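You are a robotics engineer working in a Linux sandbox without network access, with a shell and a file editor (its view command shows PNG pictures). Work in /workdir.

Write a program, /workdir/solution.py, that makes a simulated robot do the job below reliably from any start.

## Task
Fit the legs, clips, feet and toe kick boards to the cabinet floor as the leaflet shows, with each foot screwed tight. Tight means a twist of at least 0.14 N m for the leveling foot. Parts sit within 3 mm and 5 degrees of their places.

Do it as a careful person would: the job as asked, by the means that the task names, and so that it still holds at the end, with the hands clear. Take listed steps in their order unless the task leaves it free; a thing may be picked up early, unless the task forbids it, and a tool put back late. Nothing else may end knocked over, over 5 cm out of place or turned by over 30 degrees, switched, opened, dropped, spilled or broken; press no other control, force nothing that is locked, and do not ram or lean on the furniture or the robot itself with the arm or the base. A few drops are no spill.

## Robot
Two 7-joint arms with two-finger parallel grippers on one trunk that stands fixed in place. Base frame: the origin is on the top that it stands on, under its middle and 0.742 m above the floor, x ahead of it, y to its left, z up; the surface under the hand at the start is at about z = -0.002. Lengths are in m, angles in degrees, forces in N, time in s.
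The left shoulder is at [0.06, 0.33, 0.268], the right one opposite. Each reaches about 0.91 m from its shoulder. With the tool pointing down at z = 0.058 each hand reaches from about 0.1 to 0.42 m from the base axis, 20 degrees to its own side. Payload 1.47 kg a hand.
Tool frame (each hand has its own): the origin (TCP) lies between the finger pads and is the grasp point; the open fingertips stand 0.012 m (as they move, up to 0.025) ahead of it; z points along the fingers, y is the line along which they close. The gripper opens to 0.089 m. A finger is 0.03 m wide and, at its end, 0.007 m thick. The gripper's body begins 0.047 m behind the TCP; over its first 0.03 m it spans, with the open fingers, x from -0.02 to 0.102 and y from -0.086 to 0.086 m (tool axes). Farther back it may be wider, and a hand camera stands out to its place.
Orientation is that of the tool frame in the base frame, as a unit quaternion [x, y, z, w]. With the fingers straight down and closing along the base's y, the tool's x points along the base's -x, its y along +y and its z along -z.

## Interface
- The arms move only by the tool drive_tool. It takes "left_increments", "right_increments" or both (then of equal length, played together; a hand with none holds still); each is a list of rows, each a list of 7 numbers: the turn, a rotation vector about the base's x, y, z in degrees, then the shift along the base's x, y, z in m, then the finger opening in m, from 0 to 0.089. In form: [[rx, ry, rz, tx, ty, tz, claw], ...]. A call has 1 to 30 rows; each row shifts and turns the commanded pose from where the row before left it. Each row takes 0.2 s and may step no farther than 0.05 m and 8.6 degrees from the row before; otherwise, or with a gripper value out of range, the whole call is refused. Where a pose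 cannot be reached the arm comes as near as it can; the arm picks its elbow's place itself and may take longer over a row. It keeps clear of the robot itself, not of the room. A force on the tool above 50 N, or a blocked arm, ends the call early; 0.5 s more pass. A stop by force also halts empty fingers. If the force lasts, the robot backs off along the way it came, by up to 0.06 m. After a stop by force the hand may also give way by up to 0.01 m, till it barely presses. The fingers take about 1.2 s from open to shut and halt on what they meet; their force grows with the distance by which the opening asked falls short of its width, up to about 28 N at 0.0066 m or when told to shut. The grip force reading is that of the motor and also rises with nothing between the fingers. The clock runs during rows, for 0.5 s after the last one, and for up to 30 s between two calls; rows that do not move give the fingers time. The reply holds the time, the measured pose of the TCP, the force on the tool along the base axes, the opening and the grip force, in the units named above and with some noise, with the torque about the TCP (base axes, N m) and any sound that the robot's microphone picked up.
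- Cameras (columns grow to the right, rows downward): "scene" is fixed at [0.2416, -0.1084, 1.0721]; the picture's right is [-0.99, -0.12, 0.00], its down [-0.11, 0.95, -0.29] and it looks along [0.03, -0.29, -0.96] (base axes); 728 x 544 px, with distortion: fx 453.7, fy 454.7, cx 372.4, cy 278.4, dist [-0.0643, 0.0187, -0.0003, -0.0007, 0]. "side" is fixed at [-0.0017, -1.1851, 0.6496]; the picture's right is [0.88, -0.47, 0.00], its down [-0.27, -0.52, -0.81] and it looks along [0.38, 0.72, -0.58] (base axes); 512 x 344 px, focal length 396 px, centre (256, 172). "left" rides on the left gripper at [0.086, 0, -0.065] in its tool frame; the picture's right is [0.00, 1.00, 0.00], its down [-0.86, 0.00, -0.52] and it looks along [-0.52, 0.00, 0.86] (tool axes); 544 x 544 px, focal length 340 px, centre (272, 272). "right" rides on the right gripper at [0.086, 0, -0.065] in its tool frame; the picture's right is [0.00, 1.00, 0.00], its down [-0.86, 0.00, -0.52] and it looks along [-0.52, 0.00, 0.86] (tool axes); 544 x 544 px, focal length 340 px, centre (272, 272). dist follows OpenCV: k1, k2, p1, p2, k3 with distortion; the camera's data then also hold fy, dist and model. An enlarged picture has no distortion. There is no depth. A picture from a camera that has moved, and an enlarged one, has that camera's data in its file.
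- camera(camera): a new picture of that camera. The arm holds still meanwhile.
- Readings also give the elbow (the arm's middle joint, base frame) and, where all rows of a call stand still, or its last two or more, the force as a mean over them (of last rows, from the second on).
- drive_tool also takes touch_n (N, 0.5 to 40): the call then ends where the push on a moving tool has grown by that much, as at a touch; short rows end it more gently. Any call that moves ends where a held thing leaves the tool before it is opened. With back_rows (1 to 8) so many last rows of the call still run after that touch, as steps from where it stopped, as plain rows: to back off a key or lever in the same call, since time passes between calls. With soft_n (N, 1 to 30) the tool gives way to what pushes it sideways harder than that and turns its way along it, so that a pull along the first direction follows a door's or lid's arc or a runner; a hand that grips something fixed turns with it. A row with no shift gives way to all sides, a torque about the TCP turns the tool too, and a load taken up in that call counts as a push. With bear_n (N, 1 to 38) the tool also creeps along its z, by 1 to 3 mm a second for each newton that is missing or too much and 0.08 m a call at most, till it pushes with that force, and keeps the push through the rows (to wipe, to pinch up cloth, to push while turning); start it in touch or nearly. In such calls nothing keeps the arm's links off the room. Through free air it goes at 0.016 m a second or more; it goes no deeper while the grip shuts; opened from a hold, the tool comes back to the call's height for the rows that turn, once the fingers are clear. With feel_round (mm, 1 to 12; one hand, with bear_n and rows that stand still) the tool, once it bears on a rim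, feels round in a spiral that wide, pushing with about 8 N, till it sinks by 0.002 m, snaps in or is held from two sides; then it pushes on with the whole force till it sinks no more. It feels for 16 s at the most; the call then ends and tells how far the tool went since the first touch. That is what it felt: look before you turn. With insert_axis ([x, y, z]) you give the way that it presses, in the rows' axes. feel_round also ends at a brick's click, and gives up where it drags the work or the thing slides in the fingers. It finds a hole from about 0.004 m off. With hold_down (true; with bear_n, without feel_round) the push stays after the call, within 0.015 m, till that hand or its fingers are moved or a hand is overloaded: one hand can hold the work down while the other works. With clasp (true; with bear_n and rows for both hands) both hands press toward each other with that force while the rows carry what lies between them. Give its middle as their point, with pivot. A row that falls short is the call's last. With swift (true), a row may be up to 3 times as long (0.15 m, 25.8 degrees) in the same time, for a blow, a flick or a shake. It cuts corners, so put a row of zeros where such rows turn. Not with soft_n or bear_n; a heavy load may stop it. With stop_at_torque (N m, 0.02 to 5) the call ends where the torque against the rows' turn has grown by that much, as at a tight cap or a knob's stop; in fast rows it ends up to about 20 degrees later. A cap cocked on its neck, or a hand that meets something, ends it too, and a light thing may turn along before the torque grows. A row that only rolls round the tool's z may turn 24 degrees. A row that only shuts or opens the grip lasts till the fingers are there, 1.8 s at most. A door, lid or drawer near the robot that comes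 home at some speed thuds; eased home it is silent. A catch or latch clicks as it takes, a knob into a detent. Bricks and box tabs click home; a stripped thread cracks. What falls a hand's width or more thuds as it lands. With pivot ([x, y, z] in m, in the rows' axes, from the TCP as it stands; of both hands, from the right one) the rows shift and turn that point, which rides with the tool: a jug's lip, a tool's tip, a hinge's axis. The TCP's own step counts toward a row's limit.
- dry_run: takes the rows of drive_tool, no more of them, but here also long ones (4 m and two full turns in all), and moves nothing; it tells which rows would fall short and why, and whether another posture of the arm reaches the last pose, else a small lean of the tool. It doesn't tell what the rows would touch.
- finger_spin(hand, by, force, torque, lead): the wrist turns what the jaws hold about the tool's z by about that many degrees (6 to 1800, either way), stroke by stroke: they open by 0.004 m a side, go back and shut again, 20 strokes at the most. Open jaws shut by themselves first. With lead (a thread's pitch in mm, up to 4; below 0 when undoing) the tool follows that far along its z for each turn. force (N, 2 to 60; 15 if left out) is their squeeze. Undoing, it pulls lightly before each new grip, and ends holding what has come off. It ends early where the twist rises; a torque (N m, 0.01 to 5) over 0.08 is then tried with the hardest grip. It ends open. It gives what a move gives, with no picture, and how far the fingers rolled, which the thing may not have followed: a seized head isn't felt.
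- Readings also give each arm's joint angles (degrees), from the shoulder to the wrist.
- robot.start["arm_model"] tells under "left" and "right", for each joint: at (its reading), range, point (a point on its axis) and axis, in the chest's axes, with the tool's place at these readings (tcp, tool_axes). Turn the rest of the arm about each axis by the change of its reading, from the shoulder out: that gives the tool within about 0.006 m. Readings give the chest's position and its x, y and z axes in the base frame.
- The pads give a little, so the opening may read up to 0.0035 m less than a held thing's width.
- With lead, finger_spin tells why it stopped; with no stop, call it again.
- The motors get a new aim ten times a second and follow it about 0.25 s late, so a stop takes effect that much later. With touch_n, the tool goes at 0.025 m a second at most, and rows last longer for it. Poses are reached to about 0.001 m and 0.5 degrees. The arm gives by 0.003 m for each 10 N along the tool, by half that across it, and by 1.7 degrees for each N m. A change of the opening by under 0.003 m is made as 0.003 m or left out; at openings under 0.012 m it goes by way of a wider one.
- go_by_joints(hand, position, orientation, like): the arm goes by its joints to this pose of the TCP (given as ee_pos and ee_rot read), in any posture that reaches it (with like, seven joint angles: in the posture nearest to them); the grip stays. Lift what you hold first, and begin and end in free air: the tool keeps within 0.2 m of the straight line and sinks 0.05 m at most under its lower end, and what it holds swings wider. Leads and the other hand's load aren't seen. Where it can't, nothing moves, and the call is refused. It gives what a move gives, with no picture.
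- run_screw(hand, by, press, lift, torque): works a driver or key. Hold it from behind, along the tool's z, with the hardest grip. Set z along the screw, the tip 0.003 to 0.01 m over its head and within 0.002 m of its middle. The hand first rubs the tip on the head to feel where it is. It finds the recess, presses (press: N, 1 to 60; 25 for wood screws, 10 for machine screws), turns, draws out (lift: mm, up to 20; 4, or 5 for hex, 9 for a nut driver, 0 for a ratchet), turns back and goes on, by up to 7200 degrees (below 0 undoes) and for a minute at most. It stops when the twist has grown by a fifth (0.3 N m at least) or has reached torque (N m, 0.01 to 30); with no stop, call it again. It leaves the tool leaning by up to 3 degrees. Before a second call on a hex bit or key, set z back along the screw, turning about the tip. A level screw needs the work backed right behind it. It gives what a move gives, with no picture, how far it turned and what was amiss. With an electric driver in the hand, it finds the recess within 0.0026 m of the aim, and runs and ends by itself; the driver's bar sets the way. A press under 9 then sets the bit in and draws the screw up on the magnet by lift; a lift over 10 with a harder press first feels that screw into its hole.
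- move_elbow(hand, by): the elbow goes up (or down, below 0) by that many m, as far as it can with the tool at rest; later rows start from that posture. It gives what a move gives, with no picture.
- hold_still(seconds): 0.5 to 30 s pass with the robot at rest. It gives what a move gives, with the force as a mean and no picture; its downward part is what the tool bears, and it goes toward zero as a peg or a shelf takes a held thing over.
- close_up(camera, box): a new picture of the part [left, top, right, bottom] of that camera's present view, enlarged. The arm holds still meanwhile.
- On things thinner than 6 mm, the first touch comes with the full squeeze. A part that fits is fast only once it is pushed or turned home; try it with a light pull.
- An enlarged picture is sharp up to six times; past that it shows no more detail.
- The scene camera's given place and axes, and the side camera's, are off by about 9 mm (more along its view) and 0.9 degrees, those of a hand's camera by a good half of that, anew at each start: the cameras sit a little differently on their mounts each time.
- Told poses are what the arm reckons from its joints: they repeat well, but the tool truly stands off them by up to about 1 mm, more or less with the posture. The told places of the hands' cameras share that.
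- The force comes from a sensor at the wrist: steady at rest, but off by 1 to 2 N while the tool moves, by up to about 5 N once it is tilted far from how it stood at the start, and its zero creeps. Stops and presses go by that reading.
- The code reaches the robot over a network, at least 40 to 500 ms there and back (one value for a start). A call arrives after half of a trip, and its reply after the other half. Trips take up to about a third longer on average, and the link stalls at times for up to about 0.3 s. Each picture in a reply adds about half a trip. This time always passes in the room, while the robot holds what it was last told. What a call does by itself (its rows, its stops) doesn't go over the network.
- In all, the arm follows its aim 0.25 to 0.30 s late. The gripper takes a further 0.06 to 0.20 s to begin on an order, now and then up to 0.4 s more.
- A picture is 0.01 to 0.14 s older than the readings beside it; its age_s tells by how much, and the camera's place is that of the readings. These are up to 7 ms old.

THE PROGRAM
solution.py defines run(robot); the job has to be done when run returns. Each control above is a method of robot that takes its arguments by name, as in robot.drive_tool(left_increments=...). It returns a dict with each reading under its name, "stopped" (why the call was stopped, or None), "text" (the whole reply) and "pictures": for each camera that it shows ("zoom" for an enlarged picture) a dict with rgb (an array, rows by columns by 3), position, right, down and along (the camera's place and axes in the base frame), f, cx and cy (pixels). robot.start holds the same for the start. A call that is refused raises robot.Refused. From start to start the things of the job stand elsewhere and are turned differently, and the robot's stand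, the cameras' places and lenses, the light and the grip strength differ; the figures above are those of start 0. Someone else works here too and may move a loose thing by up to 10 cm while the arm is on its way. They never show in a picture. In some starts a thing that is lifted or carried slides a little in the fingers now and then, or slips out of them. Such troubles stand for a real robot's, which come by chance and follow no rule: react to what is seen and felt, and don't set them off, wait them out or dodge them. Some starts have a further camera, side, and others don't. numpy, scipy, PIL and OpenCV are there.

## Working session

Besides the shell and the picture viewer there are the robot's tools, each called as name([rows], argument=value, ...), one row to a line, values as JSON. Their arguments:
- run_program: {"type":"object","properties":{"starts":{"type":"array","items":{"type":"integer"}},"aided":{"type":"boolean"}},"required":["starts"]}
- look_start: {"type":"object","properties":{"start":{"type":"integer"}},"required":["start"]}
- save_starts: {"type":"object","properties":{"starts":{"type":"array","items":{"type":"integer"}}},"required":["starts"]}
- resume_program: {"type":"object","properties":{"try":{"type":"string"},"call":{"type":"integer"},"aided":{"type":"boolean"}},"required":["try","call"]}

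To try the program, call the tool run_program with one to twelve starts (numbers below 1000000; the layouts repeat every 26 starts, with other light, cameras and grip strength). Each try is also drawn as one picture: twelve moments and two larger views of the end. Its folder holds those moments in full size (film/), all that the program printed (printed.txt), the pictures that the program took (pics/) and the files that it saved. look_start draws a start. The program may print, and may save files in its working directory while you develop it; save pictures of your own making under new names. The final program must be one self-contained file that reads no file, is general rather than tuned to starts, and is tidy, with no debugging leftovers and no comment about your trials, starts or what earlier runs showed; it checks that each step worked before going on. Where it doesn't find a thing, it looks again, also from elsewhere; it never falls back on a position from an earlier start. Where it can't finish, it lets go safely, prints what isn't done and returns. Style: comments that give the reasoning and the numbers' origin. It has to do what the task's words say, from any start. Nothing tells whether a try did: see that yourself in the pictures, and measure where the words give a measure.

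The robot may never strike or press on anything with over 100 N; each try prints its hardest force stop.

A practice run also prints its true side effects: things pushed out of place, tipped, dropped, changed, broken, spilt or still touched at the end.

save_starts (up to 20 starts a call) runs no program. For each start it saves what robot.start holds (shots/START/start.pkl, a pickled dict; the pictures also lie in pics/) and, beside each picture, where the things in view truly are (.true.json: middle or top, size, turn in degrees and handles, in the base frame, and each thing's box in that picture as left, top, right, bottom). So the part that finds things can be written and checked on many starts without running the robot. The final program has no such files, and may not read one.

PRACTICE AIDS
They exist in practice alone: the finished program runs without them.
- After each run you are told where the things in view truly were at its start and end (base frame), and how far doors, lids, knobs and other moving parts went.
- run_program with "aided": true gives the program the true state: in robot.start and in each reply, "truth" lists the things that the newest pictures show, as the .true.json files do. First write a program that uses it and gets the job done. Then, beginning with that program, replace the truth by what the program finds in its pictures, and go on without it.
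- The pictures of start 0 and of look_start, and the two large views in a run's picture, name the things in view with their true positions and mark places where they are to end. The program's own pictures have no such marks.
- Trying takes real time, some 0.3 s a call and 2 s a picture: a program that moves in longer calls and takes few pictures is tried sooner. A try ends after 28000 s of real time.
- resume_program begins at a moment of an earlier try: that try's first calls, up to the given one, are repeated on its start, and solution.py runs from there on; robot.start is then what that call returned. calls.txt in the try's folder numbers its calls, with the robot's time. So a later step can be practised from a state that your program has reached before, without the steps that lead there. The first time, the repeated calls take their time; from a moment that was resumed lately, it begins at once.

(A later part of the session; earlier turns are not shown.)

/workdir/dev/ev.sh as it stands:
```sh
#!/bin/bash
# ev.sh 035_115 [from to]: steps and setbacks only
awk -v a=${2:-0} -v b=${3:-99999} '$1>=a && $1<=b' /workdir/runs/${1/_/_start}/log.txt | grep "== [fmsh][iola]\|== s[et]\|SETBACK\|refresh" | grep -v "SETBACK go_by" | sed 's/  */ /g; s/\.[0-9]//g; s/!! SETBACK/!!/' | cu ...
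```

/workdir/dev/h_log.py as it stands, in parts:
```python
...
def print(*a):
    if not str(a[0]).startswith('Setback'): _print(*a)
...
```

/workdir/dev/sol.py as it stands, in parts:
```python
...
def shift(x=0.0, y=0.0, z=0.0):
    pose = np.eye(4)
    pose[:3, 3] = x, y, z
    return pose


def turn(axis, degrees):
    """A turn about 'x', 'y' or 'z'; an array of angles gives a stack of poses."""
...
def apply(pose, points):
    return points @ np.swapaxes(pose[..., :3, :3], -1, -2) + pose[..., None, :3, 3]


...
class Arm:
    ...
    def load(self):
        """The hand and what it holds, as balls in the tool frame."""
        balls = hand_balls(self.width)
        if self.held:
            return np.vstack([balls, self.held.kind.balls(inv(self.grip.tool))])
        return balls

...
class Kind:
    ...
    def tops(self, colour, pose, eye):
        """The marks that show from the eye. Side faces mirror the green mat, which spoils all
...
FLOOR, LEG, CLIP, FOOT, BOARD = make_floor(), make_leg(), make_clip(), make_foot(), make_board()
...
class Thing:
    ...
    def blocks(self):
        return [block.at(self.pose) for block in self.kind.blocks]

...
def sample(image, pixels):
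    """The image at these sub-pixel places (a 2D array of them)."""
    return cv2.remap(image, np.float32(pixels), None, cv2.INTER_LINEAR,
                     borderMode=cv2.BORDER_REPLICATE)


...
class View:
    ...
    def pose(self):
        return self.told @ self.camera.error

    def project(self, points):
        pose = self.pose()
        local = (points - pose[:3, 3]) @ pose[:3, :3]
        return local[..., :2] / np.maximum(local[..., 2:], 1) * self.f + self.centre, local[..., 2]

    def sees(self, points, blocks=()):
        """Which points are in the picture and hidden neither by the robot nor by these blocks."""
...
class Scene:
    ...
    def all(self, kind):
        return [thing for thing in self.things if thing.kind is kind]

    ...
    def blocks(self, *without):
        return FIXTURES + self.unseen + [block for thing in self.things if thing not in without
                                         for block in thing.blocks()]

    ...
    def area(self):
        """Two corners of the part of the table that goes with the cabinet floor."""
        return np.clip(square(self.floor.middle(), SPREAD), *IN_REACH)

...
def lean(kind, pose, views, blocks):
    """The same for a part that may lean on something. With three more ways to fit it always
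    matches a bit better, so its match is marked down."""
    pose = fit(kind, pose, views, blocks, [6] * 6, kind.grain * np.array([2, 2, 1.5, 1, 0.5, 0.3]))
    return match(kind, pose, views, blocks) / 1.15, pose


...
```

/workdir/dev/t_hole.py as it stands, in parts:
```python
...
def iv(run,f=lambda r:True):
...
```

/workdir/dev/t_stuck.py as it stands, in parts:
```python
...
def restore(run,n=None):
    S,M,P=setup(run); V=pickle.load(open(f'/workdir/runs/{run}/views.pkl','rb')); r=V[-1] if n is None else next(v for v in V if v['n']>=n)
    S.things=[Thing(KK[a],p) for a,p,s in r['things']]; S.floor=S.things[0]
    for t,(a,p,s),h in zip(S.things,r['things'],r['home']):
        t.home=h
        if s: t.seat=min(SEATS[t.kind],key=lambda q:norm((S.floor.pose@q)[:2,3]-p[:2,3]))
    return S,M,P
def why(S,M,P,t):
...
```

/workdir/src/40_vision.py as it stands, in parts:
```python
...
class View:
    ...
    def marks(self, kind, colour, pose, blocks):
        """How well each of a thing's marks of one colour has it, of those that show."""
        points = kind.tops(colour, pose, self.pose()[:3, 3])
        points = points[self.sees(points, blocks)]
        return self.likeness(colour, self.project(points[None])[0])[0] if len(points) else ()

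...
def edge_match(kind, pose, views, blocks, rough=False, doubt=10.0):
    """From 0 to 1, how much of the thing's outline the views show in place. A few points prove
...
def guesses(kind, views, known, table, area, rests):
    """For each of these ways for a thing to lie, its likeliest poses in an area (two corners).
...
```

run_program(starts=[374,375,376,377,378,379,380,381,382,383])

```text
start 374: the program ran to its end; ended at 1302 s after 639 calls; force stops 0; side effects: none; picture: runs/059_start374/film.png
truly, at the start (base frame, m): cabinet floor middle [0.286, -0.208, 0.018], turned 86.0 degrees; cabinet leg middle [0.116, -0.167, 0.041], turned 54.0 degrees; toe kick clip middle [0.159, -0.547, 0.006], turned -89.0 degrees; cabinet leg middle [0.386, 0.096, 0.041], turned 121.0 degrees; toe kick clip middle [0.097, -0.438, 0.006], turned 37.0 degrees; cabinet leg middle [0.449, 0.05, 0.041], turned 26.0 degrees; toe kick clip middle [0.318, -0.664, 0.006], turned -38.0 degrees; cabinet leg middle [0.275, 0.167, 0.041], turned 28.0 degrees; toe kick clip middle [0.355, -0.583, 0.006], turned 93.0 degrees; toe kick board middle [0.215, 0.003, 0.049], turned 175.0 degrees; toe kick board middle [0.309, -0.408, 0.049], turned -11.0 degrees; leveling foot middle [-0.001, -0.528, 0.016], turned 89.0 degrees; leveling foot middle [0.248, -0.595, 0.016], turned 8.0 degrees; leveling foot middle [0.186, -0.672, 0.016], turned 147.0 degrees; leveling foot middle [0.398, -0.498, 0.021], turned -93.0 degrees; leaflet middle [0.586, -0.024, 0.131], turned 85.0 degrees
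truly, at the end (base frame, m): cabinet floor middle [0.286, -0.208, 0.018], turned 86.0 degrees; toe kick clip middle [0.218, -0.294, 0.045], turned -95.0 degrees; cabinet leg middle [0.332, -0.301, 0.062], turned 86.0 degrees; toe kick clip middle [0.23, -0.114, 0.045], turned -94.0 degrees; cabinet leg middle [0.344, -0.122, 0.062], turned -5.0 degrees; toe kick clip middle [0.342, -0.302, 0.045], turned 86.0 degrees; cabinet leg middle [0.24, -0.115, 0.062], turned 86.0 degrees; toe kick clip middle [0.355, -0.122, 0.045], turned 85.0 degrees; toe kick board middle [0.192, -0.203, 0.062], turned -94.0 degrees; toe kick board middle [0.379, -0.215, 0.062], turned 86.0 degrees; leveling foot middle [0.228, -0.295, 0.101], turned 79.0 degrees; leveling foot middle [0.344, -0.122, 0.101], turned 88.0 degrees; leveling foot middle [0.332, -0.301, 0.101], turned 140.0 degrees; leveling foot middle [0.24, -0.115, 0.101], turned 93.0 degrees
All parts are fitted.

start 375: the program ran to its end; ended at 1237 s after 620 calls; force stops 0; side effects: none; picture: runs/059_start375/film.png
truly, at the start (base frame, m): cabinet floor middle [0.313, -0.028, 0.012], turned -81.0 degrees; cabinet leg middle [0.073, 0.059, 0.035], turned -161.0 degrees; toe kick clip middle [0.147, -0.419, 0.0], turned -46.0 degrees; cabinet leg middle [0.192, 0.234, 0.035], turned 36.0 degrees; toe kick clip middle [0.131, -0.498, 0.0], turned -83.0 degrees; cabinet leg middle [0.288, 0.409, 0.035], turned -116.0 degrees; toe kick clip middle [0.41, -0.476, 0.0], turned -64.0 degrees; cabinet leg middle [0.326, 0.25, 0.035], turned 170.0 degrees; toe kick clip middle [0.454, -0.391, 0.0], turned -8.0 degrees; toe kick board middle [0.295, 0.148, 0.043], turned -179.0 degrees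; toe kick board middle [0.353, -0.219, 0.043], turned 5.0 degrees; leveling foot middle [0.312, -0.435, 0.01], turned 9.0 degrees; leveling foot middle [0.153, -0.183, 0.01], turned 3.0 degrees; leveling foot middle [0.289, -0.508, 0.01], turned 120.0 degrees; leveling foot middle [0.373, -0.362, 0.007], turned -67.0 degrees; foot holder middle [0.362, -0.325, 0.006], turned -84.0 degrees
truly, at the end (base frame, m): cabinet floor middle [0.313, -0.028, 0.012], turned -81.0 degrees; cabinet leg middle [0.276, -0.125, 0.056], turned 7.0 degrees; toe kick clip middle [0.237, 0.052, 0.039], turned -83.0 degrees; cabinet leg middle [0.379, -0.108, 0.056], turned -82.0 degrees; toe kick clip middle [0.39, -0.107, 0.039], turned 98.0 degrees; cabinet leg middle [0.351, 0.069, 0.056], turned -81.0 degrees; toe kick clip middle [0.266, -0.126, 0.039], turned -83.0 degrees; cabinet leg middle [0.248, 0.053, 0.056], turned -172.0 degrees; toe kick clip middle [0.361, 0.071, 0.039], turned 99.0 degrees; toe kick board middle [0.407, -0.013, 0.056], turned 99.0 degrees; toe kick board middle [0.222, -0.043, 0.056], turned -81.0 degrees; leveling foot middle [0.276, -0.125, 0.095], turned -22.0 degrees; leveling foot middle [0.379, -0.108, 0.095], turned -99.0 degrees; leveling foot middle [0.351, 0.069, 0.095], turned 123.0 degrees; leveling foot middle [0.248, 0.053, 0.095], turned 114.0 degrees; short brown tile middle [0.159, 0.617, -0.002], turned -88.0 degrees
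All parts are fitted.

start 376: the program ran to its end; ended at 1096 s after 531 calls; force stops 0; side effects: none; picture: runs/059_start376/film.png
truly, at the start (base frame, m): cabinet floor middle [0.342, -0.355, 0.01], turned -83.0 degrees; cabinet leg middle [0.147, -0.269, 0.033], turned -149.0 degrees; toe kick clip middle [0.115, -0.593, -0.002], turned 12.0 degrees; cabinet leg middle [0.301, 0.075, 0.033], turned -73.0 degrees; toe kick clip middle [0.347, -0.772, -0.002], turned -12.0 degrees; cabinet leg middle [0.231, -0.043, 0.033], turned -93.0 degrees; toe kick clip middle [0.407, -0.718, -0.002], turned 7.0 degrees; cabinet leg middle [0.08, -0.141, 0.033], turned -155.0 degrees; toe kick clip middle [0.483, -0.695, -0.002], turned -10.0 degrees; toe kick board middle [0.288, -0.15, 0.041], turned 180.0 degrees; toe kick board middle [0.346, -0.53, 0.041], turned 9.0 degrees; leveling foot middle [0.179, -0.451, 0.008], turned -44.0 degrees; leveling foot middle [0.475, -0.788, 0.008], turned 90.0 degrees; leveling foot middle [0.139, -0.814, 0.008], turned 34.0 degrees; leveling foot middle [0.264, -0.768, 0.008], turned 29.0 degrees; leaflet middle [0.568, -0.106, 0.123], turned 96.0 degrees
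truly, at the end (base frame, m): cabinet floor middle [0.36, -0.329, 0.01], turned -84.0 degrees; cabinet leg middle [0.421, -0.413, 0.054], turned -84.0 degrees; toe kick clip middle [0.115, -0.593, -0.002], turned 12.0 degrees; cabinet leg middle [0.317, -0.424, 0.054], turned 7.0 degrees; toe kick clip middle [0.347, -0.772, -0.002], turned -12.0 degrees; cabinet leg middle [0.521, -0.166, 0.009], turned -73.0 degrees; toe kick clip middle [0.407, -0.718, -0.002], turned 7.0 degrees; cabinet leg middle [0.403, -0.234, 0.054], turned -84.0 degrees; toe kick clip middle [0.483, -0.695, -0.002], turned -10.0 degrees; toe kick board middle [0.288, -0.15, 0.041], turned 180.0 degrees; toe kick board middle [0.346, -0.53, 0.041], turned 9.0 degrees; leveling foot middle [0.179, -0.451, 0.008], turned -44.0 degrees; leveling foot middle [0.475, -0.788, 0.008], turned 90.0 degrees; leveling foot middle [0.139, -0.814, 0.008], turned 34.0 degrees; leveling foot middle [0.264, -0.768, 0.008], turned 29.0 degrees
Not fitted: leg (1 of them), clip (4 of them), foot (4 of them), board (2 of them).

start 377: the program ran to its end; ended at 1427 s after 642 calls; force stops 0; side effects: none; picture: runs/059_start377/film.png
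truly, at the start (base frame, m): cabinet floor middle [0.359, -0.171, 0.011], turned -84.0 degrees; cabinet leg middle [0.298, 0.096, 0.034], turned -12.0 degrees; toe kick clip middle [0.225, -0.676, -0.001], turned -22.0 degrees; cabinet leg middle [0.433, 0.06, 0.034], turned 44.0 degrees; toe kick clip middle [0.1, -0.568, -0.001], turned 86.0 degrees; cabinet leg middle [0.308, 0.157, 0.034], turned -43.0 degrees; toe kick clip middle [0.398, -0.569, -0.001], turned -87.0 degrees; cabinet leg middle [0.411, 0.119, 0.034], turned -126.0 degrees; toe kick clip middle [0.492, -0.585, -0.001], turned 15.0 degrees; toe kick board middle [0.093, 0.142, 0.037], turned -180.0 degrees; toe kick board middle [0.304, -0.388, 0.042], turned 8.0 degrees; leveling foot middle [0.493, -0.665, 0.009], turned -104.0 degrees; leveling foot middle [0.263, -0.45, 0.013], turned -169.0 degrees; leveling foot middle [0.291, -0.6, 0.009], turned 16.0 degrees; leveling foot middle [0.172, -0.499, 0.007], turned -5.0 degrees; leaflet middle [0.575, 0.026, 0.124], turned 97.0 degrees
truly, at the end (base frame, m): cabinet floor middle [0.271, -0.201, 0.011], turned -86.0 degrees; cabinet leg middle [0.33, -0.287, 0.055], turned 4.0 degrees; toe kick clip middle [0.34, -0.286, 0.038], turned 95.0 degrees; cabinet leg middle [0.212, -0.115, 0.055], turned 6.0 degrees; toe kick clip middle [0.326, -0.107, 0.038], turned 94.0 degrees; cabinet leg middle [0.316, -0.107, 0.055], turned 4.0 degrees; toe kick clip middle [0.201, -0.116, 0.038], turned -84.0 degrees; cabinet leg middle [0.225, -0.295, 0.055], turned -174.0 degrees; toe kick clip middle [0.215, -0.296, 0.038], turned -84.0 degrees; toe kick board middle [0.177, -0.211, 0.055], turned -86.0 degrees; toe kick board middle [0.365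, -0.193, 0.055], turned 95.0 degrees; leveling foot middle [0.316, -0.107, 0.094], turned 30.0 degrees; leveling foot middle [0.212, -0.115, 0.094], turned 23.0 degrees; leveling foot middle [0.33, -0.287, 0.094], turned -74.0 degrees; leveling foot middle [0.225, -0.295, 0.094], turned 4.0 degrees
All parts are fitted.

start 378: the program ran to its end; ended at 1459 s after 683 calls; force stops 0; side effects: none; picture: runs/059_start378/film.png
truly, at the start (base frame, m): cabinet floor middle [0.352, -0.035, 0.017], turned -88.0 degrees; cabinet leg middle [0.049, 0.124, 0.04], turned 10.0 degrees; toe kick clip middle [0.131, -0.418, 0.005], turned -78.0 degrees; cabinet leg middle [0.344, 0.304, 0.04], turned 158.0 degrees; toe kick clip middle [0.317, -0.422, 0.005], turned 81.0 degrees; cabinet leg middle [0.411, 0.332, 0.04], turned 21.0 degrees; toe kick clip middle [0.251, -0.504, 0.005], turned 158.0 degrees; cabinet leg middle [0.127, 0.164, 0.04], turned 86.0 degrees; toe kick clip middle [0.441, -0.516, 0.005], turned 159.0 degrees; toe kick board middle [0.33, 0.14, 0.048], turned -174.0 degrees; toe kick board middle [0.274, -0.218, 0.048], turned 4.0 degrees; leveling foot middle [0.131, -0.153, 0.015], turned -48.0 degrees; leveling foot middle [0.287, -0.322, 0.02], turned -92.0 degrees; leveling foot middle [0.385, -0.285, 0.013], turned 70.0 degrees; leveling foot middle [0.408, -0.435, 0.015], turned -63.0 degrees; leaflet middle [0.607, -0.281, 0.131], turned -85.0 degrees
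truly, at the end (base frame, m): cabinet floor middle [0.353, -0.034, 0.017], turned -88.0 degrees; cabinet leg middle [0.305, -0.126, 0.061], turned 90.0 degrees; toe kick clip middle [0.287, 0.054, 0.044], turned -90.0 degrees; cabinet leg middle [0.298, 0.054, 0.061], turned -180.0 degrees; toe kick clip middle [0.294, -0.126, 0.044], turned -89.0 degrees; cabinet leg middle [0.402, 0.058, 0.061], turned -88.0 degrees; toe kick clip middle [0.419, -0.121, 0.044], turned 92.0 degrees; cabinet leg middle [0.409, -0.122, 0.061], turned 2.0 degrees; toe kick clip middle [0.412, 0.058, 0.044], turned 92.0 degrees; toe kick board middle [0.259, -0.036, 0.061], turned -88.0 degrees; toe kick board middle [0.448, -0.03, 0.061], turned 92.0 degrees; leveling foot middle [0.409, -0.122, 0.101], turned -6.0 degrees; leveling foot middle [0.402, 0.058, 0.101], turned 99.0 degrees; leveling foot middle [0.298, 0.054, 0.101], turned -1.0 degrees; leveling foot middle [0.305, -0.126, 0.101], turned -66.0 degrees
All parts are fitted.

start 379: the program ran to its end; ended at 1262 s after 691 calls; force stops 0; side effects: none; picture: runs/059_start379/film.png
truly, at the start (base frame, m): cabinet floor middle [0.288, -0.338, 0.016], turned -8.0 degrees; toe kick clip middle [0.116, -0.702, 0.004], turned -34.0 degrees; cabinet leg middle [0.32, -0.04, 0.039], turned 83.0 degrees; toe kick clip middle [0.37, -0.841, 0.004], turned -22.0 degrees; cabinet leg middle [0.313, 0.083, 0.039], turned 94.0 degrees; toe kick clip middle [0.395, -0.753, 0.004], turned 2.0 degrees; cabinet leg middle [0.374, -0.072, 0.039], turned -170.0 degrees; toe kick clip middle [0.058, -0.781, 0.004], turned -107.0 degrees; toe kick board middle [0.243, -0.046, 0.042], turned 84.0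 degrees; toe kick board middle [0.233, -0.503, 0.042], turned 173.0 degrees; leveling foot middle [0.01, -0.529, 0.014], turned -167.0 degrees; leveling foot middle [0.256, -0.822, 0.014], turned 48.0 degrees; leveling foot middle [0.336, -0.643, 0.019], turned -90.0 degrees; leveling foot middle [0.408, -0.643, 0.019], turned -90.0 degrees; leaflet middle [0.582, -0.171, 0.129], turned 86.0 degrees; board stand middle [0.332, -0.154, 0.005], turned -4.0 degrees
truly, at the end (base frame, m): cabinet floor middle [0.311, -0.344, 0.016], turned -8.0 degrees; toe kick clip middle [0.213, -0.394, 0.043], turned -9.0 degrees; cabinet leg middle [0.407, -0.305, 0.06], turned -98.0 degrees; toe kick clip middle [0.408, -0.294, 0.043], turned 172.0 degrees; cabinet leg middle [0.393, -0.408, 0.06], turned -99.0 degrees; toe kick clip middle [0.23, -0.27, 0.043], turned 171.0 degrees; cabinet leg middle [0.215, -0.383, 0.06], turned -100.0 degrees; toe kick clip middle [0.391, -0.419, 0.043], turned -9.0 degrees; toe kick board middle [0.323, -0.251, 0.06], turned 172.0 degrees; toe kick board middle [0.297, -0.437, 0.06], turned -8.0 degrees; leveling foot middle [0.393, -0.408, 0.099], turned 95.0 degrees; leveling foot middle [0.215, -0.383, 0.099], turned 33.0 degrees; leveling foot middle [0.407, -0.305, 0.099], turned 90.0 degrees; leveling foot middle [0.229, -0.28, 0.099], turned -90.0 degrees; foot holder middle [0.3, -0.643, 0.01], turned -90.0 degrees
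All parts are fitted.

start 380: the program ran to its end; ended at 1449 s after 724 calls; force stops 0; side effects: none; picture: runs/059_start380/film.png
truly, at the start (base frame, m): cabinet floor middle [0.298, -0.001, 0.013], turned -93.0 degrees; cabinet leg middle [0.27, 0.265, 0.036], turned -164.0 degrees; toe kick clip middle [0.093, -0.423, 0.001], turned -84.0 degrees; cabinet leg middle [0.279, 0.41, 0.036], turned 17.0 degrees; toe kick clip middle [0.24, -0.346, 0.001], turned 91.0 degrees; cabinet leg middle [0.126, 0.25, 0.036], turned 102.0 degrees; toe kick clip middle [0.231, -0.44, 0.001], turned 159.0 degrees; cabinet leg middle [0.373, 0.295, 0.036], turned 25.0 degrees; toe kick clip middle [0.351, -0.373, 0.001], turned 34.0 degrees; toe kick board middle [0.331, 0.184, 0.044], turned -178.0 degrees; toe kick board middle [0.094, 0.044, 0.039], turned -93.0 degrees; leveling foot middle [0.081, -0.227, 0.011], turned 115.0 degrees; leveling foot middle [0.388, -0.458, 0.011], turned -8.0 degrees; leveling foot middle [0.33, -0.283, 0.016], turned -96.0 degrees; leveling foot middle [0.402, -0.29, 0.016], turned -96.0 degrees; leaflet middle [0.549, -0.279, 0.126], turned -93.0 degrees
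truly, at the end (base frame, m): cabinet floor middle [0.301, -0.002, 0.013], turned -93.0 degrees; cabinet leg middle [0.358, 0.084, 0.057], turned 176.0 degrees; toe kick clip middle [0.244, 0.091, 0.04], turned -93.0 degrees; cabinet leg middle [0.348, -0.095, 0.057], turned 86.0 degrees; toe kick clip middle [0.234, -0.089, 0.04], turned -93.0 degrees; cabinet leg middle [0.244, -0.089, 0.057], turned -3.0 degrees; toe kick clip middle [0.358, -0.096, 0.04], turned 86.0 degrees; cabinet leg middle [0.254, 0.09, 0.057], turned -3.0 degrees; toe kick clip middle [0.368, 0.084, 0.04], turned 87.0 degrees; toe kick board middle [0.207, 0.002, 0.057], turned -93.0 degrees; toe kick board middle [0.395, -0.007, 0.057], turned 87.0 degrees; leveling foot middle [0.244, -0.089, 0.096], turned -121.0 degrees; leveling foot middle [0.254, 0.09, 0.096], turned -46.0 degrees; leveling foot middle [0.348, -0.095, 0.096], turned 87.0 degrees; leveling foot middle [0.358, 0.084, 0.096], turned -7.0 degrees; short brown tile middle [0.244, 0.681, -0.001], turned -97.0 degrees
All parts are fitted.

start 381: the program ran to its end; ended at 1338 s after 670 calls; force stops 0; side effects: none; picture: runs/059_start381/film.png
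truly, at the start (base frame, m): cabinet floor middle [0.297, -0.338, 0.016], turned -5.0 degrees; cabinet leg middle [0.216, -0.046, 0.039], turned 12.0 degrees; toe kick clip middle [0.446, -0.765, 0.004], turned -12.0 degrees; cabinet leg middle [0.197, -0.16, 0.039], turned -104.0 degrees; toe kick clip middle [0.276, -0.78, 0.004], turned 81.0 degrees; cabinet leg middle [0.318, -0.027, 0.039], turned -140.0 degrees; toe kick clip middle [0.368, -0.716, 0.004], turned 7.0 degrees; cabinet leg middle [0.415, -0.064, 0.039], turned -74.0 degrees; toe kick clip middle [0.294, -0.703, 0.004], turned 174.0 degrees; toe kick board middle [0.294, 0.096, 0.042], turned -26.0 degrees; toe kick board middle [0.318, -0.538, 0.047], turned -5.0 degrees; leveling foot middle [0.159, -0.726, 0.014], turned 16.0 degrees; leveling foot middle [0.074, -0.657, 0.014], turned -131.0 degrees; leveling foot middle [0.439, -0.653, 0.011], turned 74.0 degrees; leveling foot middle [0.057, -0.462, 0.014], turned -170.0 degrees; leaflet middle [0.559, -0.107, 0.129], turned 93.0 degrees
truly, at the end (base frame, m): cabinet floor middle [0.312, -0.339, 0.016], turned -6.0 degrees; cabinet leg middle [0.217, -0.382, 0.06], turned 83.0 degrees; toe kick clip middle [0.407, -0.285, 0.043], turned 175.0 degrees; cabinet leg middle [0.406, -0.295, 0.06], turned -5.0 degrees; toe kick clip middle [0.395, -0.41, 0.043], turned -7.0 degrees; cabinet leg middle [0.227, -0.278, 0.06], turned 84.0 degrees; toe kick clip middle [0.228, -0.267, 0.043], turned 174.0 degrees; cabinet leg middle [0.396, -0.399, 0.06], turned -7.0 degrees; toe kick clip middle [0.216, -0.392, 0.043], turned -7.0 degrees; toe kick board middle [0.32, -0.244, 0.06], turned 175.0 degrees; toe kick board middle [0.301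, -0.432, 0.06], turned -6.0 degrees; leveling foot middle [0.406, -0.295, 0.099], turned -83.0 degrees; leveling foot middle [0.396, -0.399, 0.099], turned 39.0 degrees; leveling foot middle [0.227, -0.278, 0.099], turned -8.0 degrees; leveling foot middle [0.217, -0.382, 0.099], turned -92.0 degrees
All parts are fitted.

start 382: the program ran to its end; ended at 1609 s after 828 calls; force stops 0; side effects: none; picture: runs/059_start382/film.png
truly, at the start (base frame, m): cabinet floor middle [0.302, 0.002, 0.011], turned -83.0 degrees; cabinet leg middle [0.172, 0.347, 0.034], turned -51.0 degrees; toe kick clip middle [0.274, -0.447, -0.002], turned 17.0 degrees; cabinet leg middle [0.31, 0.321, 0.034], turned 92.0 degrees; toe kick clip middle [0.337, -0.395, -0.002], turned 5.0 degrees; cabinet leg middle [0.414, 0.275, 0.034], turned 96.0 degrees; toe kick clip middle [0.398, -0.476, -0.002], turned 159.0 degrees; cabinet leg middle [0.21, 0.294, 0.034], turned 81.0 degrees; toe kick clip middle [0.147, -0.439, -0.002], turned -111.0 degrees; toe kick board middle [0.278, 0.194, 0.041], turned -172.0 degrees; toe kick board middle [0.363, -0.181, 0.041], turned 11.0 degrees; leveling foot middle [0.197, -0.326, 0.009], turned -16.0 degrees; leveling foot middle [0.425, -0.264, 0.006], turned -2.0 degrees; leveling foot middle [0.139, -0.105, 0.009], turned -114.0 degrees; leveling foot middle [0.463, -0.388, 0.009], turned -36.0 degrees; foot holder middle [0.378, -0.31, 0.004], turned -81.0 degrees
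truly, at the end (base frame, m): cabinet floor middle [0.302, 0.0, 0.011], turned -83.0 degrees; cabinet leg middle [0.239, 0.084, 0.055], turned -174.0 degrees; toe kick clip middle [0.25, -0.096, 0.037], turned -83.0 degrees; cabinet leg middle [0.364, -0.082, 0.055], turned -173.0 degrees; toe kick clip middle [0.353, 0.098, 0.037], turned 97.0 degrees; cabinet leg middle [0.26, -0.095, 0.055], turned 96.0 degrees; toe kick clip middle [0.229, 0.083, 0.037], turned -83.0 degrees; cabinet leg middle [0.343, 0.096, 0.055], turned -174.0 degrees; toe kick clip middle [0.375, -0.081, 0.037], turned 97.0 degrees; toe kick board middle [0.208, -0.009, 0.054], turned -83.0 degrees; toe kick board middle [0.396, 0.013, 0.054], turned 97.0 degrees; leveling foot middle [0.26, -0.095, 0.094], turned 75.0 degrees; leveling foot middle [0.239, 0.084, 0.094], turned -47.0 degrees; leveling foot middle [0.364, -0.082, 0.094], turned 26.0 degrees; leveling foot middle [0.343, 0.096, 0.094], turned 65.0 degrees; short brown tile middle [0.166, 0.648, -0.004], turned -88.0 degrees
All parts are fitted.

start 383: the program ran to its end; ended at 1343 s after 708 calls; force stops 0; side effects: none; picture: runs/059_start383/film.png
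truly, at the start (base frame, m): cabinet floor middle [0.249, -0.262, 0.014], turned -96.0 degrees; cabinet leg middle [0.253, 0.04, 0.037], turned -25.0 degrees; toe kick clip middle [0.102, -0.672, 0.001], turned 19.0 degrees; cabinet leg middle [0.093, -0.222, 0.037], turned 129.0 degrees; toe kick clip middle [0.18, -0.644, 0.001], turned -2.0 degrees; cabinet leg middle [0.095, -0.165, 0.037], turned -27.0 degrees; toe kick clip middle [0.317, -0.657, 0.001], turned 99.0 degrees; cabinet leg middle [0.272, 0.131, 0.037], turned -39.0 degrees; toe kick clip middle [0.19, -0.727, 0.001], turned -98.0 degrees; toe kick board middle [0.394, 0.045, 0.039], turned -96.0 degrees; toe kick board middle [0.042, -0.462, 0.039], turned 169.0 degrees; leveling foot middle [0.004, -0.65, 0.012], turned -135.0 degrees; leveling foot middle [0.015, -0.554, 0.012], turned -174.0 degrees; leveling foot middle [0.243, -0.636, 0.012], turned 85.0 degrees; leveling foot middle [0.337, -0.564, 0.017], turned -91.0 degrees; leaflet middle [0.524, -0.073, 0.127], turned 84.0 degrees
truly, at the end (base frame, m): cabinet floor middle [0.283, -0.242, 0.014], turned -95.0 degrees; cabinet leg middle [0.343, -0.157, 0.058], turned -5.0 degrees; toe kick clip middle [0.353, -0.158, 0.041], turned 84.0 degrees; cabinet leg middle [0.239, -0.148, 0.058], turned -96.0 degrees; toe kick clip middle [0.212, -0.326, 0.04], turned -96.0 degrees; cabinet leg middle [0.222, -0.327, 0.058], turned -6.0 degrees; toe kick clip middle [0.229, -0.147, 0.041], turned -96.0 degrees; cabinet leg middle [0.327, -0.336, 0.058], turned -5.0 degrees; toe kick clip middle [0.337, -0.337, 0.041], turned 85.0 degrees; toe kick board middle [0.377, -0.251, 0.057], turned 85.0 degrees; toe kick board middle [0.188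, -0.234, 0.057], turned -95.0 degrees; leveling foot middle [0.343, -0.157, 0.097], turned -59.0 degrees; leveling foot middle [0.222, -0.327, 0.097], turned 174.0 degrees; leveling foot middle [0.239, -0.148, 0.097], turned 165.0 degrees; leveling foot middle [0.327, -0.336, 0.097], turned 0.0 degrees; foot holder middle [0.229, -0.563, 0.007], turned -91.0 degrees
All parts are fitted.
```

```bash
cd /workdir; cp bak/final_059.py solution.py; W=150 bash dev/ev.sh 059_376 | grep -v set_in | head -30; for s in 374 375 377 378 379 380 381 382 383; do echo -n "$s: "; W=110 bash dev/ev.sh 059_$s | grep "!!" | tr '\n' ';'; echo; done
```

```text
84 == fit_part right leg[230 -43 -9|86 t0] g0 [-90 -52 21|0 t0]
96 !! a cabinet floor is not where it was
96 == set_down right [190 -4 -9|0 t0]
97 !! a leg slipped out of the fingers
110 refresh 4 views; gone new
160 refresh 19 views; gone new
175 refresh 4 views; gone new
193 refresh 4 views; gone new
193 == fit_part right leg[147 -269 -9|30 t0] g2 [-90 -52 21|0 t0]
215 == fit_part right leg[301 74 -9|16 t0] g0 [-90 52 21|0 t0]
236 == fit_part right leg[80 -141 -9|25 t0] g1 [90 -52 21|0 t0]
256 !! no leg can be found and reached
268 refresh 4 views; gone new
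319 refresh 19 views; gone new leg[120 -268 8|40 t73]
322 == slide right leg[120 -268 8|40 t73] g-1 [165 -268 8|40 t73]
327 !! a leg is not where it was
340 refresh 4 views; gone leg[120 -268 8|40 t73] new
390 refresh 19 views; gone new leg[119 -268 8|40 t72]
390 == slide right leg[119 -268 8|40 t72] g-1 [164 -268 8|40 t72]
394 !! a leg is not where it was
407 refresh 4 views; gone leg[119 -268 8|40 t72] new
457 refresh 19 views; gone new leg[119 -268 8|40 t73]
457 == slide right leg[119 -268 8|40 t73] g-1 [164 -268 8|40 t73]
461 !! a leg is not where it was
474 refresh 4 views; gone leg[119 -268 8|40 t73] new
524 refresh 19 views; gone new leg[119 -268 8|43 t72]
524 == slide right leg[119 -268 8|43 t72] g-1 [164 -268 8|43 t72]
528 !! a leg is not where it was
374: 117 !! a leg is not where it was;215 !! a clip is not where it was;
375: 
377: 105 !! a cabinet floor is not where it was;313 !! a foot is not where it was;
378: 496 !! a foot is not where it was;604 !! a board slipped out of the fingers;
379: 
380: 242 !! no clip can be found and reached;305 !! no clip can be found and reached;323 !! the hand met something on its way down;349 !! the hand has no room at the clip;
381: 
382: 284 !! a foot is not seen in its place;300 !! a foot is not where it was;511 !! a foot slipped out of the fingers;533 !! a foot is not where it was;572 !! a foot is not where it was;715 !! a board is not where it was;732 !! a board is not where it was;753 !! a board is not where it was;775 !! a board is not where it was;
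383: 157 !! the right arm has no clear way;184 !! a leg slipped out of the fingers;
```

```bash
cd /workdir; cat dev/crop.py; python3 dev/crop.py 059_376:257-319:521,-166,9
```

```text
import sys,os; sys.path.insert(0,'/workdir/dev')
from vt import *
# crop.py run:a-b:x,y,z ...  crops round a point (env O overlay, S size mm, PX, C, M max per arg)
ims=[]; E=lambda k,d:int(os.environ.get(k,d))
for a in sys.argv[1:]:
    run,ns,c=a.split(':'); c=np.array(list(map(float,c.split(',')))); ns=range(int(ns.split('-')[0]),int(ns.split('-')[1])+1) if '-' in ns else list(map(int,ns.split(','))); k=0
    for n,v in rv(run.replace('_','_start'),ns).items():
        v.camera.error=v.rec['error']
        if n in ns and v.sees(c[None])[0] and k<E('M',4):
            k+=1; im=cv2.resize(draw(v,v.S.things if E('O',0) else [],sc=3,crop=c,size=E('S',170)),(300,300),interpolation=cv2.INTER_AREA); cv2.putText(im,f'{run[4:]}:{n}',(4,18),0,.6,(0,255,255),2); ims.append(im)
sheet(ims,min(len(ims),E('C',4)),E('PX',240))
```

View /workdir/v/a.jpg

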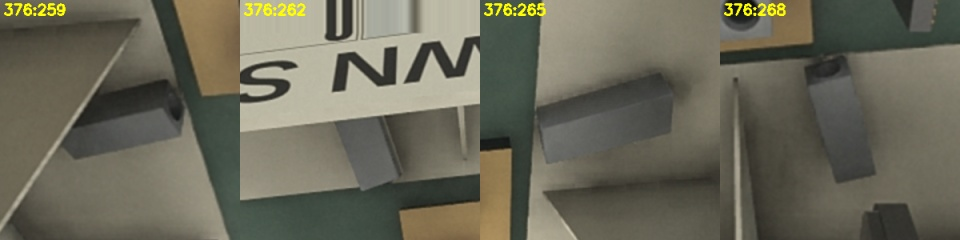

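```bash
cd /workdir; sed -n '1,/^def fit/p' src/40_vision.py; cat > /tmp/a.py <<'EOF'
import sys; sys.path.insert(0,'/workdir/dev')
from t_hole import *
for a,b in (257,268),(257,319),(98,110),(98,160):
    V=list(iv('059_start376',lambda r:a<=r['n']<=b)); S=V[0].S; bl=S.blocks()
    best=max((lean(LEG,shift(521,-166,S.table+3)@turn('z',w)@LEG.rests[1],V,bl) for w in (197,107)),key=first); p=best[1]
    print(len(V),'score %.2f'%best[0],'edge %.2f'%edge_match(LEG,p,V,bl),'marks',np.round([np.mean(list(v.marks(LEG,'grey',p,bl)) or [-1]) for v in V],2),apply(p,LEG.middle).round())
    for G in guesses(LEG,V,S.things,S.table,S.area(),LEG.rests): print([i for i,g in enumerate(G) if norm(apply(g,LEG.middle)[0,:2]-[521,-166])<25],len(G))
pickle.dump(p,open('/tmp/p.pkl','wb'))
EOF
python3 /tmp/a.py; cat > /tmp/b.py <<'EOF'
import sys; sys.path.insert(0,'/workdir/dev')
from t_stuck import *
for n in 110,260:
    S,M,P=restore('059_start376',n); t=Thing(LEG,pickle.load(open('/tmp/p.pkl','rb'))); S.things.append(t); why(S,M,P,t)
EOF
python3 /tmp/b.py | cut -c1-160
```

```text
# ---------------------------------------------------------------- seeing

# Colours as ranges of log(red / green), log(blue / green) and log(green), less the green mat's:
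# that takes out the light and the camera's cast. Read from pictures of each material.
COLOURS = {'mat': ((-0.10, -0.05, -1.0), (0.05, 0.03, 0.4)),
           'wood': ((0.18, -0.45, -0.8), (0.50, -0.07, 0.8)),
           'gold': ((0.20, -1.20, -0.8), (0.60, -0.45, 1.5)),
           'black': ((0.13, 0.03, -3.0), (0.25, 0.14, 0.15)),
           'grey': ((0.11, 0.06, -0.1), (0.22, 0.14, 0.5)),
           'white': ((0.12, -0.02, 0.35), (0.25, 0.17, 1.2)),
           'paper': ((0.12, -0.02, 0.1), (0.23, 0.17, 1.2))}
COLOUR_FADE = np.float32([0.06, 0.05, 0.3])  # Beyond its range a colour fades out over this.
ABOVE = np.array([0, 0, 3000.0])
CORNERS = np.array(list(itertools.product((-1, 1), repeat=3)))


def tones(rgb):
    red, green, blue = cv2.split(np.log(cv2.GaussianBlur(np.float32(rgb), (0, 0), 0.9) + 4))
    # Near the top of the scale (log 259 = 5.55) things are brighter than they read.
    return np.dstack([red - green, blue - green, green + 2 * np.maximum(green - 5.4, 0)])


def faint(brightness):
    """The step in grey levels that counts as half an edge; the grain makes a third of it."""
    return 3 + 0.065 * brightness


def sample(image, pixels):
    """The image at these sub-pixel places (a 2D array of them)."""
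    return cv2.remap(image, np.float32(pixels), None, cv2.INTER_LINEAR,
                     borderMode=cv2.BORDER_REPLICATE)


def told_pose(picture):
    pose = shift(*1000 * np.array(picture['position']))
    axes = np.array([picture['right'], picture['down'], picture['along']]).T
    pose[:3, :3] = Rotation.from_matrix(axes).as_matrix()
    return pose


class Camera:
    """A hand's camera: where it is said to sit, how far off it is, and how it shows the mat."""

    def __init__(self, picture, tool):
        self.mount = inv(tool) @ told_pose(picture)
        self.error = np.eye(4)
        self.mats = []

    def mat_tone(self, tone):
        """The cast stays the same, but the exposure changes from picture to picture."""
        tone = tone[::4, ::4]
        green = (tone[..., 0] + tone[..., 1] < -0.18) & (tone[..., 0] < -0.06)
        if green.mean() > 0.15 or not self.mats:
            self.mats.append(np.median(tone[green], 0))
        return np.float32([*np.median(self.mats, 0)[:2], self.mats[-1][2]])


class View:
    """A picture, with the robot's own parts (balls) marked in it."""

    def __init__(self, picture, camera, balls):
        self.camera, self.told = camera, told_pose(picture)
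        # The told centre counts from the picture's corner, OpenCV from its first pixel's middle.
        self.f, self.centre = picture['f'], np.array([picture['cx'], picture['cy']]) - 0.5
        self.shape = picture['rgb'].shape[1::-1]
        tone = tones(picture['rgb'])
        self.tone = tone - camera.mat_tone(tone)
        # Grey parts can be just as bright as the mat, so hue gets more weight than brightness.
        mix = np.float32([[0.33, 0.33, 0.33], [1.5, -1.5, 0], [0, -0.8, 0.8]])
        self.image = cv2.GaussianBlur(np.float32(picture['rgb']), (0, 0), 0.7) @ mix.T
        self.balls = balls
        self.mark_robot()

    def mark_robot(self):
        self.robot_depth = np.full(self.tone.shape[:2], 1e4, np.float32)
        pixels, depths = self.project(self.balls[:, :3])
        for i in np.argsort(-depths):
            radius = 1.15 * self.balls[i, 3]
            if depths[i] > 2 * radius and np.abs(pixels[i]).max() < 5000:
                cv2.circle(self.robot_depth, tuple(map(int, pixels[i])),
                           int(radius * self.f / depths[i]), float(depths[i]), -1)

    def pose(self):
        return self.told @ self.camera.error

    def project(self, points):
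        pose = self.pose()
        local = (points - pose[:3, 3]) @ pose[:3, :3]
        return local[..., :2] / np.maximum(local[..., 2:], 1) * self.f + self.centre, local[..., 2]

    def sees(self, points, blocks=()):
        """Which points are in the picture and hidden neither by the robot nor by these blocks."""
        pixels, depths = self.project(points)
        seen = ((pixels > 4) & (pixels < np.subtract(self.shape, 5))).all(1) & (depths > 20)
        if seen.any():
            seen &= depths < sample(self.robot_depth, pixels[None].round())[0]
            eye, middle = self.pose()[:3, 3], points.mean(0)
            line, spread = unit(middle - eye), norm(points - middle, axis=1).max()
            for block in blocks:
                off = block.pose[:3, 3] - eye
                if norm(off - off @ line * line) < spread + norm(block.half):
                    seen &= ~block.hides(points, eye, -0.5)
        return seen

    def brightness(self, points):
        return sample(self.tone, self.project(points)[0])[..., 2]

    def likeness(self, colour, pixels=None):
        """From 0 to 1, how well the picture has this colour: all over, or at these places."""
        tone = self.tone if pixels is None else sample(self.tone, pixels)
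        low, high = np.float32(COLOURS[colour])
        beyond = np.maximum(low - tone, tone - high) / COLOUR_FADE
        return np.clip(1 - np.maximum(np.maximum(beyond[..., 0], beyond[..., 1]), beyond[..., 2]),
                       0, 1)

    def outline(self, kind, pose, blocks):
        if not self.sees(apply(pose, kind.skin[::7])).any():
            return (), ()
        points, across = kind.outline(pose, self.pose()[:3, 3])
        seen = self.sees(points, blocks)
        return points[seen], across[seen]

    def marks(self, kind, colour, pose, blocks):
        """How well each of a thing's marks of one colour has it, of those that show."""
        points = kind.tops(colour, pose, self.pose()[:3, 3])
        points = points[self.sees(points, blocks)]
        return self.likeness(colour, self.project(points[None])[0])[0] if len(points) else ()

    def evidence(self, kind, known, table):
        """For the coarse search, a small picture and the matrix that projects into it. It holds
        the kind's colour, the heading of level edges (as cosine and sine of twice the angle) and
        a weight, which is 0 on the robot and on what the known things account for."""
        like = self.likeness(kind.colour)
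        alike, unlike = np.zeros((2, *like.shape), np.uint8)
        for thing in known:
            for block, colour in zip(thing.blocks(), thing.kind.colours):
                pixels, depths = self.project(apply(block.pose, block.half * CORNERS))
                if depths.min() > 10 and block.pose[2, 3] > table:
                    cv2.fillConvexPoly(alike if colour in (kind.colour, 'paper') else unlike,
                                       cv2.convexHull(np.int32(pixels)), 1)
        unlike[cv2.dilate(like, np.ones((7, 7))) > 0.5] = 0  # A part may lie on top of those.
        weight = (self.robot_depth > 5000) & (cv2.dilate(alike | unlike, np.ones((3, 3))) == 0)
        pose = self.pose()
        size = min(int(self.shape[0] * (pose[2, 3] - table) / self.f * 2 / kind.grain), 544)
        scale = size / self.shape[0]
        image, like, weight = (cv2.resize(np.float32(each), None, fx=scale, fy=scale,
                                          interpolation=cv2.INTER_AREA)
                               for each in (self.image, like, weight))
        f, (cx, cy) = self.f * scale, (self.centre + 0.5) * scale - 0.5
        v, u = np.indices(like.shape, np.float32)[..., None]
        du, dv = cv2.Sobel(image, -1, 1, 0) / 4, cv2.Sobel(image, -1, 0, 1) / 4
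        right, down, along = np.complex64(pose[0, :3] + 1j * pose[1, :3])
        edge = ((du * right + dv * down - (du * (u - cx) + dv * (v - cy)) / f * along) ** 2).sum(2)
        edge /= np.abs(edge) + faint(image[..., 0]) ** 2
        return (np.float32(np.dstack([like, edge.real, edge.imag, weight > 0]) * weight[..., None]),
                np.array([[f, 0, cx], [0, f, cy], [0, 0, 1]]) @ inv(pose)[:3])

    def find_edges(self, points, across, colour, reach):
        """For each point: how far across (mm) the picture's edge is, how clear it is (0 to 1)
        and how large a pixel is there. Near edges with the thing's colour inside are preferred."""
        pixel = self.project(points)[1] / self.f
        reach = np.maximum(reach, 2.5 * pixel)
        count = int(np.clip(np.median(reach / pixel), 5, 30))
        steps = np.arange(-count - 1, count + 2) / count
        offsets = steps * reach[:, None]
        pixels = self.project(points[:, None] + offsets[..., None] * across[:, None])[0]
        # The contrast over two pixels, averaged along the edge to quieten the grain.
        way = unit(pixels[:, -1:] - pixels[:, :1])
        side = 2 * way[..., ::-1] * [1, -1]
        span = way * np.maximum(reach / count / pixel, 1)[:, None, None]
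        contrast = norm(sum(sample(self.image, pixels + k * side + span)
                            - sample(self.image, pixels + k * side - span)
                            for k in (-1, 0, 1)), axis=2) / 3
        before, here, after = contrast[:, :-2], contrast[:, 1:-1], contrast[:, 2:]
        weak = faint(sample(self.image, pixels[:, 1:-1])[..., 0])
        clear = (here >= before) * (here > after) * here ** 2 / (here ** 2 + weak ** 2)
        inside = self.likeness(colour, pixels[:, 1:-1] - 1.5 * span)
        pick = (clear * (0.5 + inside) * np.exp(-1.5 * steps[1:-1] ** 2)).argmax(1)
        pick = np.arange(len(points)), pick
        peak = (before - after)[pick] / (2 * (before + after - 2 * here)[pick] - 1e-6)
        return offsets[:, 1:-1][pick] + np.clip(peak, -1, 1) * reach / count, clear[pick], pixel


def bare(points, views):
    """At which of these points two or more views show the mat."""
    return sum(view.likeness('mat', view.project(points[None])[0])[0] * view.sees(points)
               for view in views) > 1.5


def levers(frame, points, across):
    """How far each point goes across its edge for a unit step in each of a frame's six ways."""
    points, across = (points - frame[:3, 3]) @ frame[:3, :3], across @ frame[:3, :3]
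    return np.c_[across, np.radians(np.cross(points, across))]


def fit(kind, pose, views, blocks, play, reaches, frame=None, cameras=()):
4 score 0.29 edge 0.56 marks [0.37 0.69 0.61 0.6 ] [[ 522. -166.    9.]]
[] 6
[] 36
19 score 0.27 edge 0.58 marks [ 0.37  0.69  0.6   0.6  -1.    0.88 -1.   -1.    0.33  0.73 -1.   -1.   -1.   -1.    0.65 -1.    0.18  0.56  0.57] [[ 522. -166.    9.]]
[] 5
[] 69
4 score 0.30 edge 0.55 marks [0.62 0.59 0.72 0.59] [[ 521. -166.    9.]]
[] 15
[] 52
19 score 0.28 edge 0.58 marks [ 0.62  0.58  0.72  0.59 -1.    0.92 -1.   -1.    0.37  0.74 -1.   -1.   -1.   -1.    0.66 -1.    0.27  0.03  0.74] [[ 521. -166.    9.]]
[] 8
[] 72
g33 spin 0 col 48.0 blocks 7.2 leaflet [5.2 5.2] fits False w 30 [-24.83   0.    31.54] [ 0.94 -0.   -0.34]
g13 spin 0 col 48.0 blocks 3.2 leaflet [3.2 3.2] fits False w 30 [-24.83   0.    51.54] [ 0.94 -0.   -0.34]
g57 spin 0 col 48.0 blocks 1.6 cabinet floor [1.6 1.6] fits False w 30 [-20.24   0.    21.48] [ 0.77 -0.   -0.64]
g38 spin 180 col 48.0 blocks 0.6 leaflet [0.6 0.6] fits False w 30 [20.24  0.   39.48] [-0.77 -0.   -0.64]
g37 spin 0 col 48.0 blocks -0.1 cabinet floor [-0.1 -0.1] fits False w 30 [-20.24   0.    39.48] [ 0.77 -0.   -0.64]
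g23 spin 0 col 48.0 blocks -0.7 leaflet [-0.7 -0.7] fits False w 30 [-24.83   0.    71.54] [ 0.94 -0.   -0.34]
[('right', [57]), ('left', [57])]
direct 0s None
detour 5s ('leg', 'right', array([402.5 , -24.83,   5.73]), array([-1.,  0.,  0.]))
towing 1s None
clearing 1s ('board', 'right', array([290.  , -42.08,  -9.27]), array([0., 0., 1.]))
g44 spin 180 col 48.0 blocks -1.0 leg [-1. -1.] fits False w 30 [24.83  0.   89.54] [-0.94 -0.   -0.34]
g24 spin 180 col 48.0 blocks -1.9 leaflet [-1.9 -1.9] fits False w 30 [24.83  0.   71.54] [-0.94 -0.   -0.34]
g38 spin 180 col 48.0 blocks 0.6 leaflet [-2.9 -2.9] fits False w 30 [20.24  0.   39.48] [-0.77 -0.   -0.64]
g33 spin 0 col 48.0 blocks -4.2 leg [-4.2 -4.2] fits False w 30 [-24.83   0.    31.54] [ 0.94 -0.   -0.34]
g43 spin 0 col 48.0 blocks -4.9 leg [-4.9 -4.9] fits False w 30 [-24.83   0.    89.54] [ 0.94 -0.   -0.34]
g13 spin 0 col 48.0 blocks -9.1 leg [-9.1 -9.1] fits False w 30 [-24.83   0.    51.54] [ 0.94 -0.   -0.34]
[]
direct 0s None
detour 0s None
towing 22s ('leg', 'right', array([ 536.12, -138.57,    9.07]), array([-1.  ,  0.02,  0.  ]))
clearing 21s ('board', 'right', array([300.  ,  27.92,  -9.27]), array([0., 0., 1.]))
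```

```bash
cd /workdir; cat > /tmp/a.py <<'EOF'
import sys; sys.path.insert(0,'/workdir/dev')
from t_hole import *
p=pickle.load(open('/tmp/p.pkl','rb'))
V=list(iv('059_start376',lambda r:257<=r['n']<=319)); S=V[0].S; bl=S.blocks()
for name,q,b in [('lost',p,bl)]+[('fitted',t.pose,S.blocks(t)) for t in S.all(LEG)[:1]]:
  for v in V:
    pts=LEG.tops('grey',q,v.pose()[:3,3]); pts=pts[v.sees(pts,b)]
    if len(pts)>5: print(name,np.median(sample(v.tone,v.project(pts[None])[0])[0],0).round(2),end=' ')
  print()
EOF
python3 /tmp/a.py; W=200 bash dev/ev.sh 059_382 270 330;  W=200 bash dev/ev.sh 059_382 700 800; W=200 bash dev/ev.sh 059_380 230 380 | grep -v set_in
```

```text
lost [ 0.15  0.07 -0.25] lost [ 0.16  0.07 -0.16] lost [ 0.16  0.07 -0.14] lost [ 0.16  0.08 -0.19] lost [ 0.16  0.08 -0.01] lost [ 0.16  0.09 -0.31] lost [ 0.16  0.09 -0.15] lost [ 0.16  0.07 -0.12] lost [ 0.16  0.07 -0.4 ] lost [ 0.16  0.07 -0.23] lost [ 0.16  0.08 -0.22] 
fitted [0.16 0.08 0.06] fitted [0.15 0.08 0.15] fitted [0.16 0.08 0.11] fitted [0.13 0.08 0.18] fitted [0.16 0.08 0.08] fitted [0.16 0.08 0.17] fitted [ 0.16  0.08 -0.02] fitted [0.15 0.05 0.02] fitted [0.15 0.09 0.13] fitted [0.16 0.06 0.01] 
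279 == set_in right [363 -82 77|-173 t0]
284 !! a foot is not seen in its place
296 refresh 4 views; gone new
296 == finish right foot[363 -82 88|96 t0] g0 [-90 -52 86|0 t0]
300 !! a foot is not where it was
312 refresh 4 views; gone new
312 == finish right foot[363 -82 88|96 t0] g0 [-90 -52 86|0 t0]
706 == finish right board[201 -12 21|-83 t0] g0 [0 101 18|180 t0]
715 !! a board is not where it was
728 refresh 4 views; gone new
728 == finish right board[201 -12 10|-83 t0] g0 [0 101 18|180 t0]
732 !! a board is not where it was
744 refresh 4 views; gone new
744 == finish left board[201 -12 10|-83 t0] g0 [0 101 18|180 t0]
753 !! a board is not where it was
766 refresh 4 views; gone new
766 == hand_over right board[199 -2 99|96 t0] g106 
775 !! a board is not where it was
787 refresh 4 views; gone new
787 == fit_part left board[200 -2 9|-83 t0] g0 [0 101 18|180 t0]
242 !! no clip can be found and reached
254 refresh 4 views; gone new
305 refresh 19 views; gone new clip[104 -421 -6|-174 t0]
305 !! no clip can be found and reached
317 refresh 4 views; gone new clip[102 -422 -6|95 t0]
317 == move_aside right clip[102 -422 -6|95 t0] g13 [99 -141 -6|0 t0]
323 !! the hand met something on its way down
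338 refresh 4 views; gone new
338 == move_aside right clip[103 -420 -4|96 t0] g27 [130 -141 -6|180 t0]
349 !! the hand has no room at the clip
350 == set_down right [132 -141 9|179 t23]
368 refresh 4 views; gone clip[132 -141 9|179 t23] new clip[125 -140 -6|-89 t0]
368 == fit_part right clip[125 -140 -6|-89 t0] g0 [90 52 39|90 t0]
```

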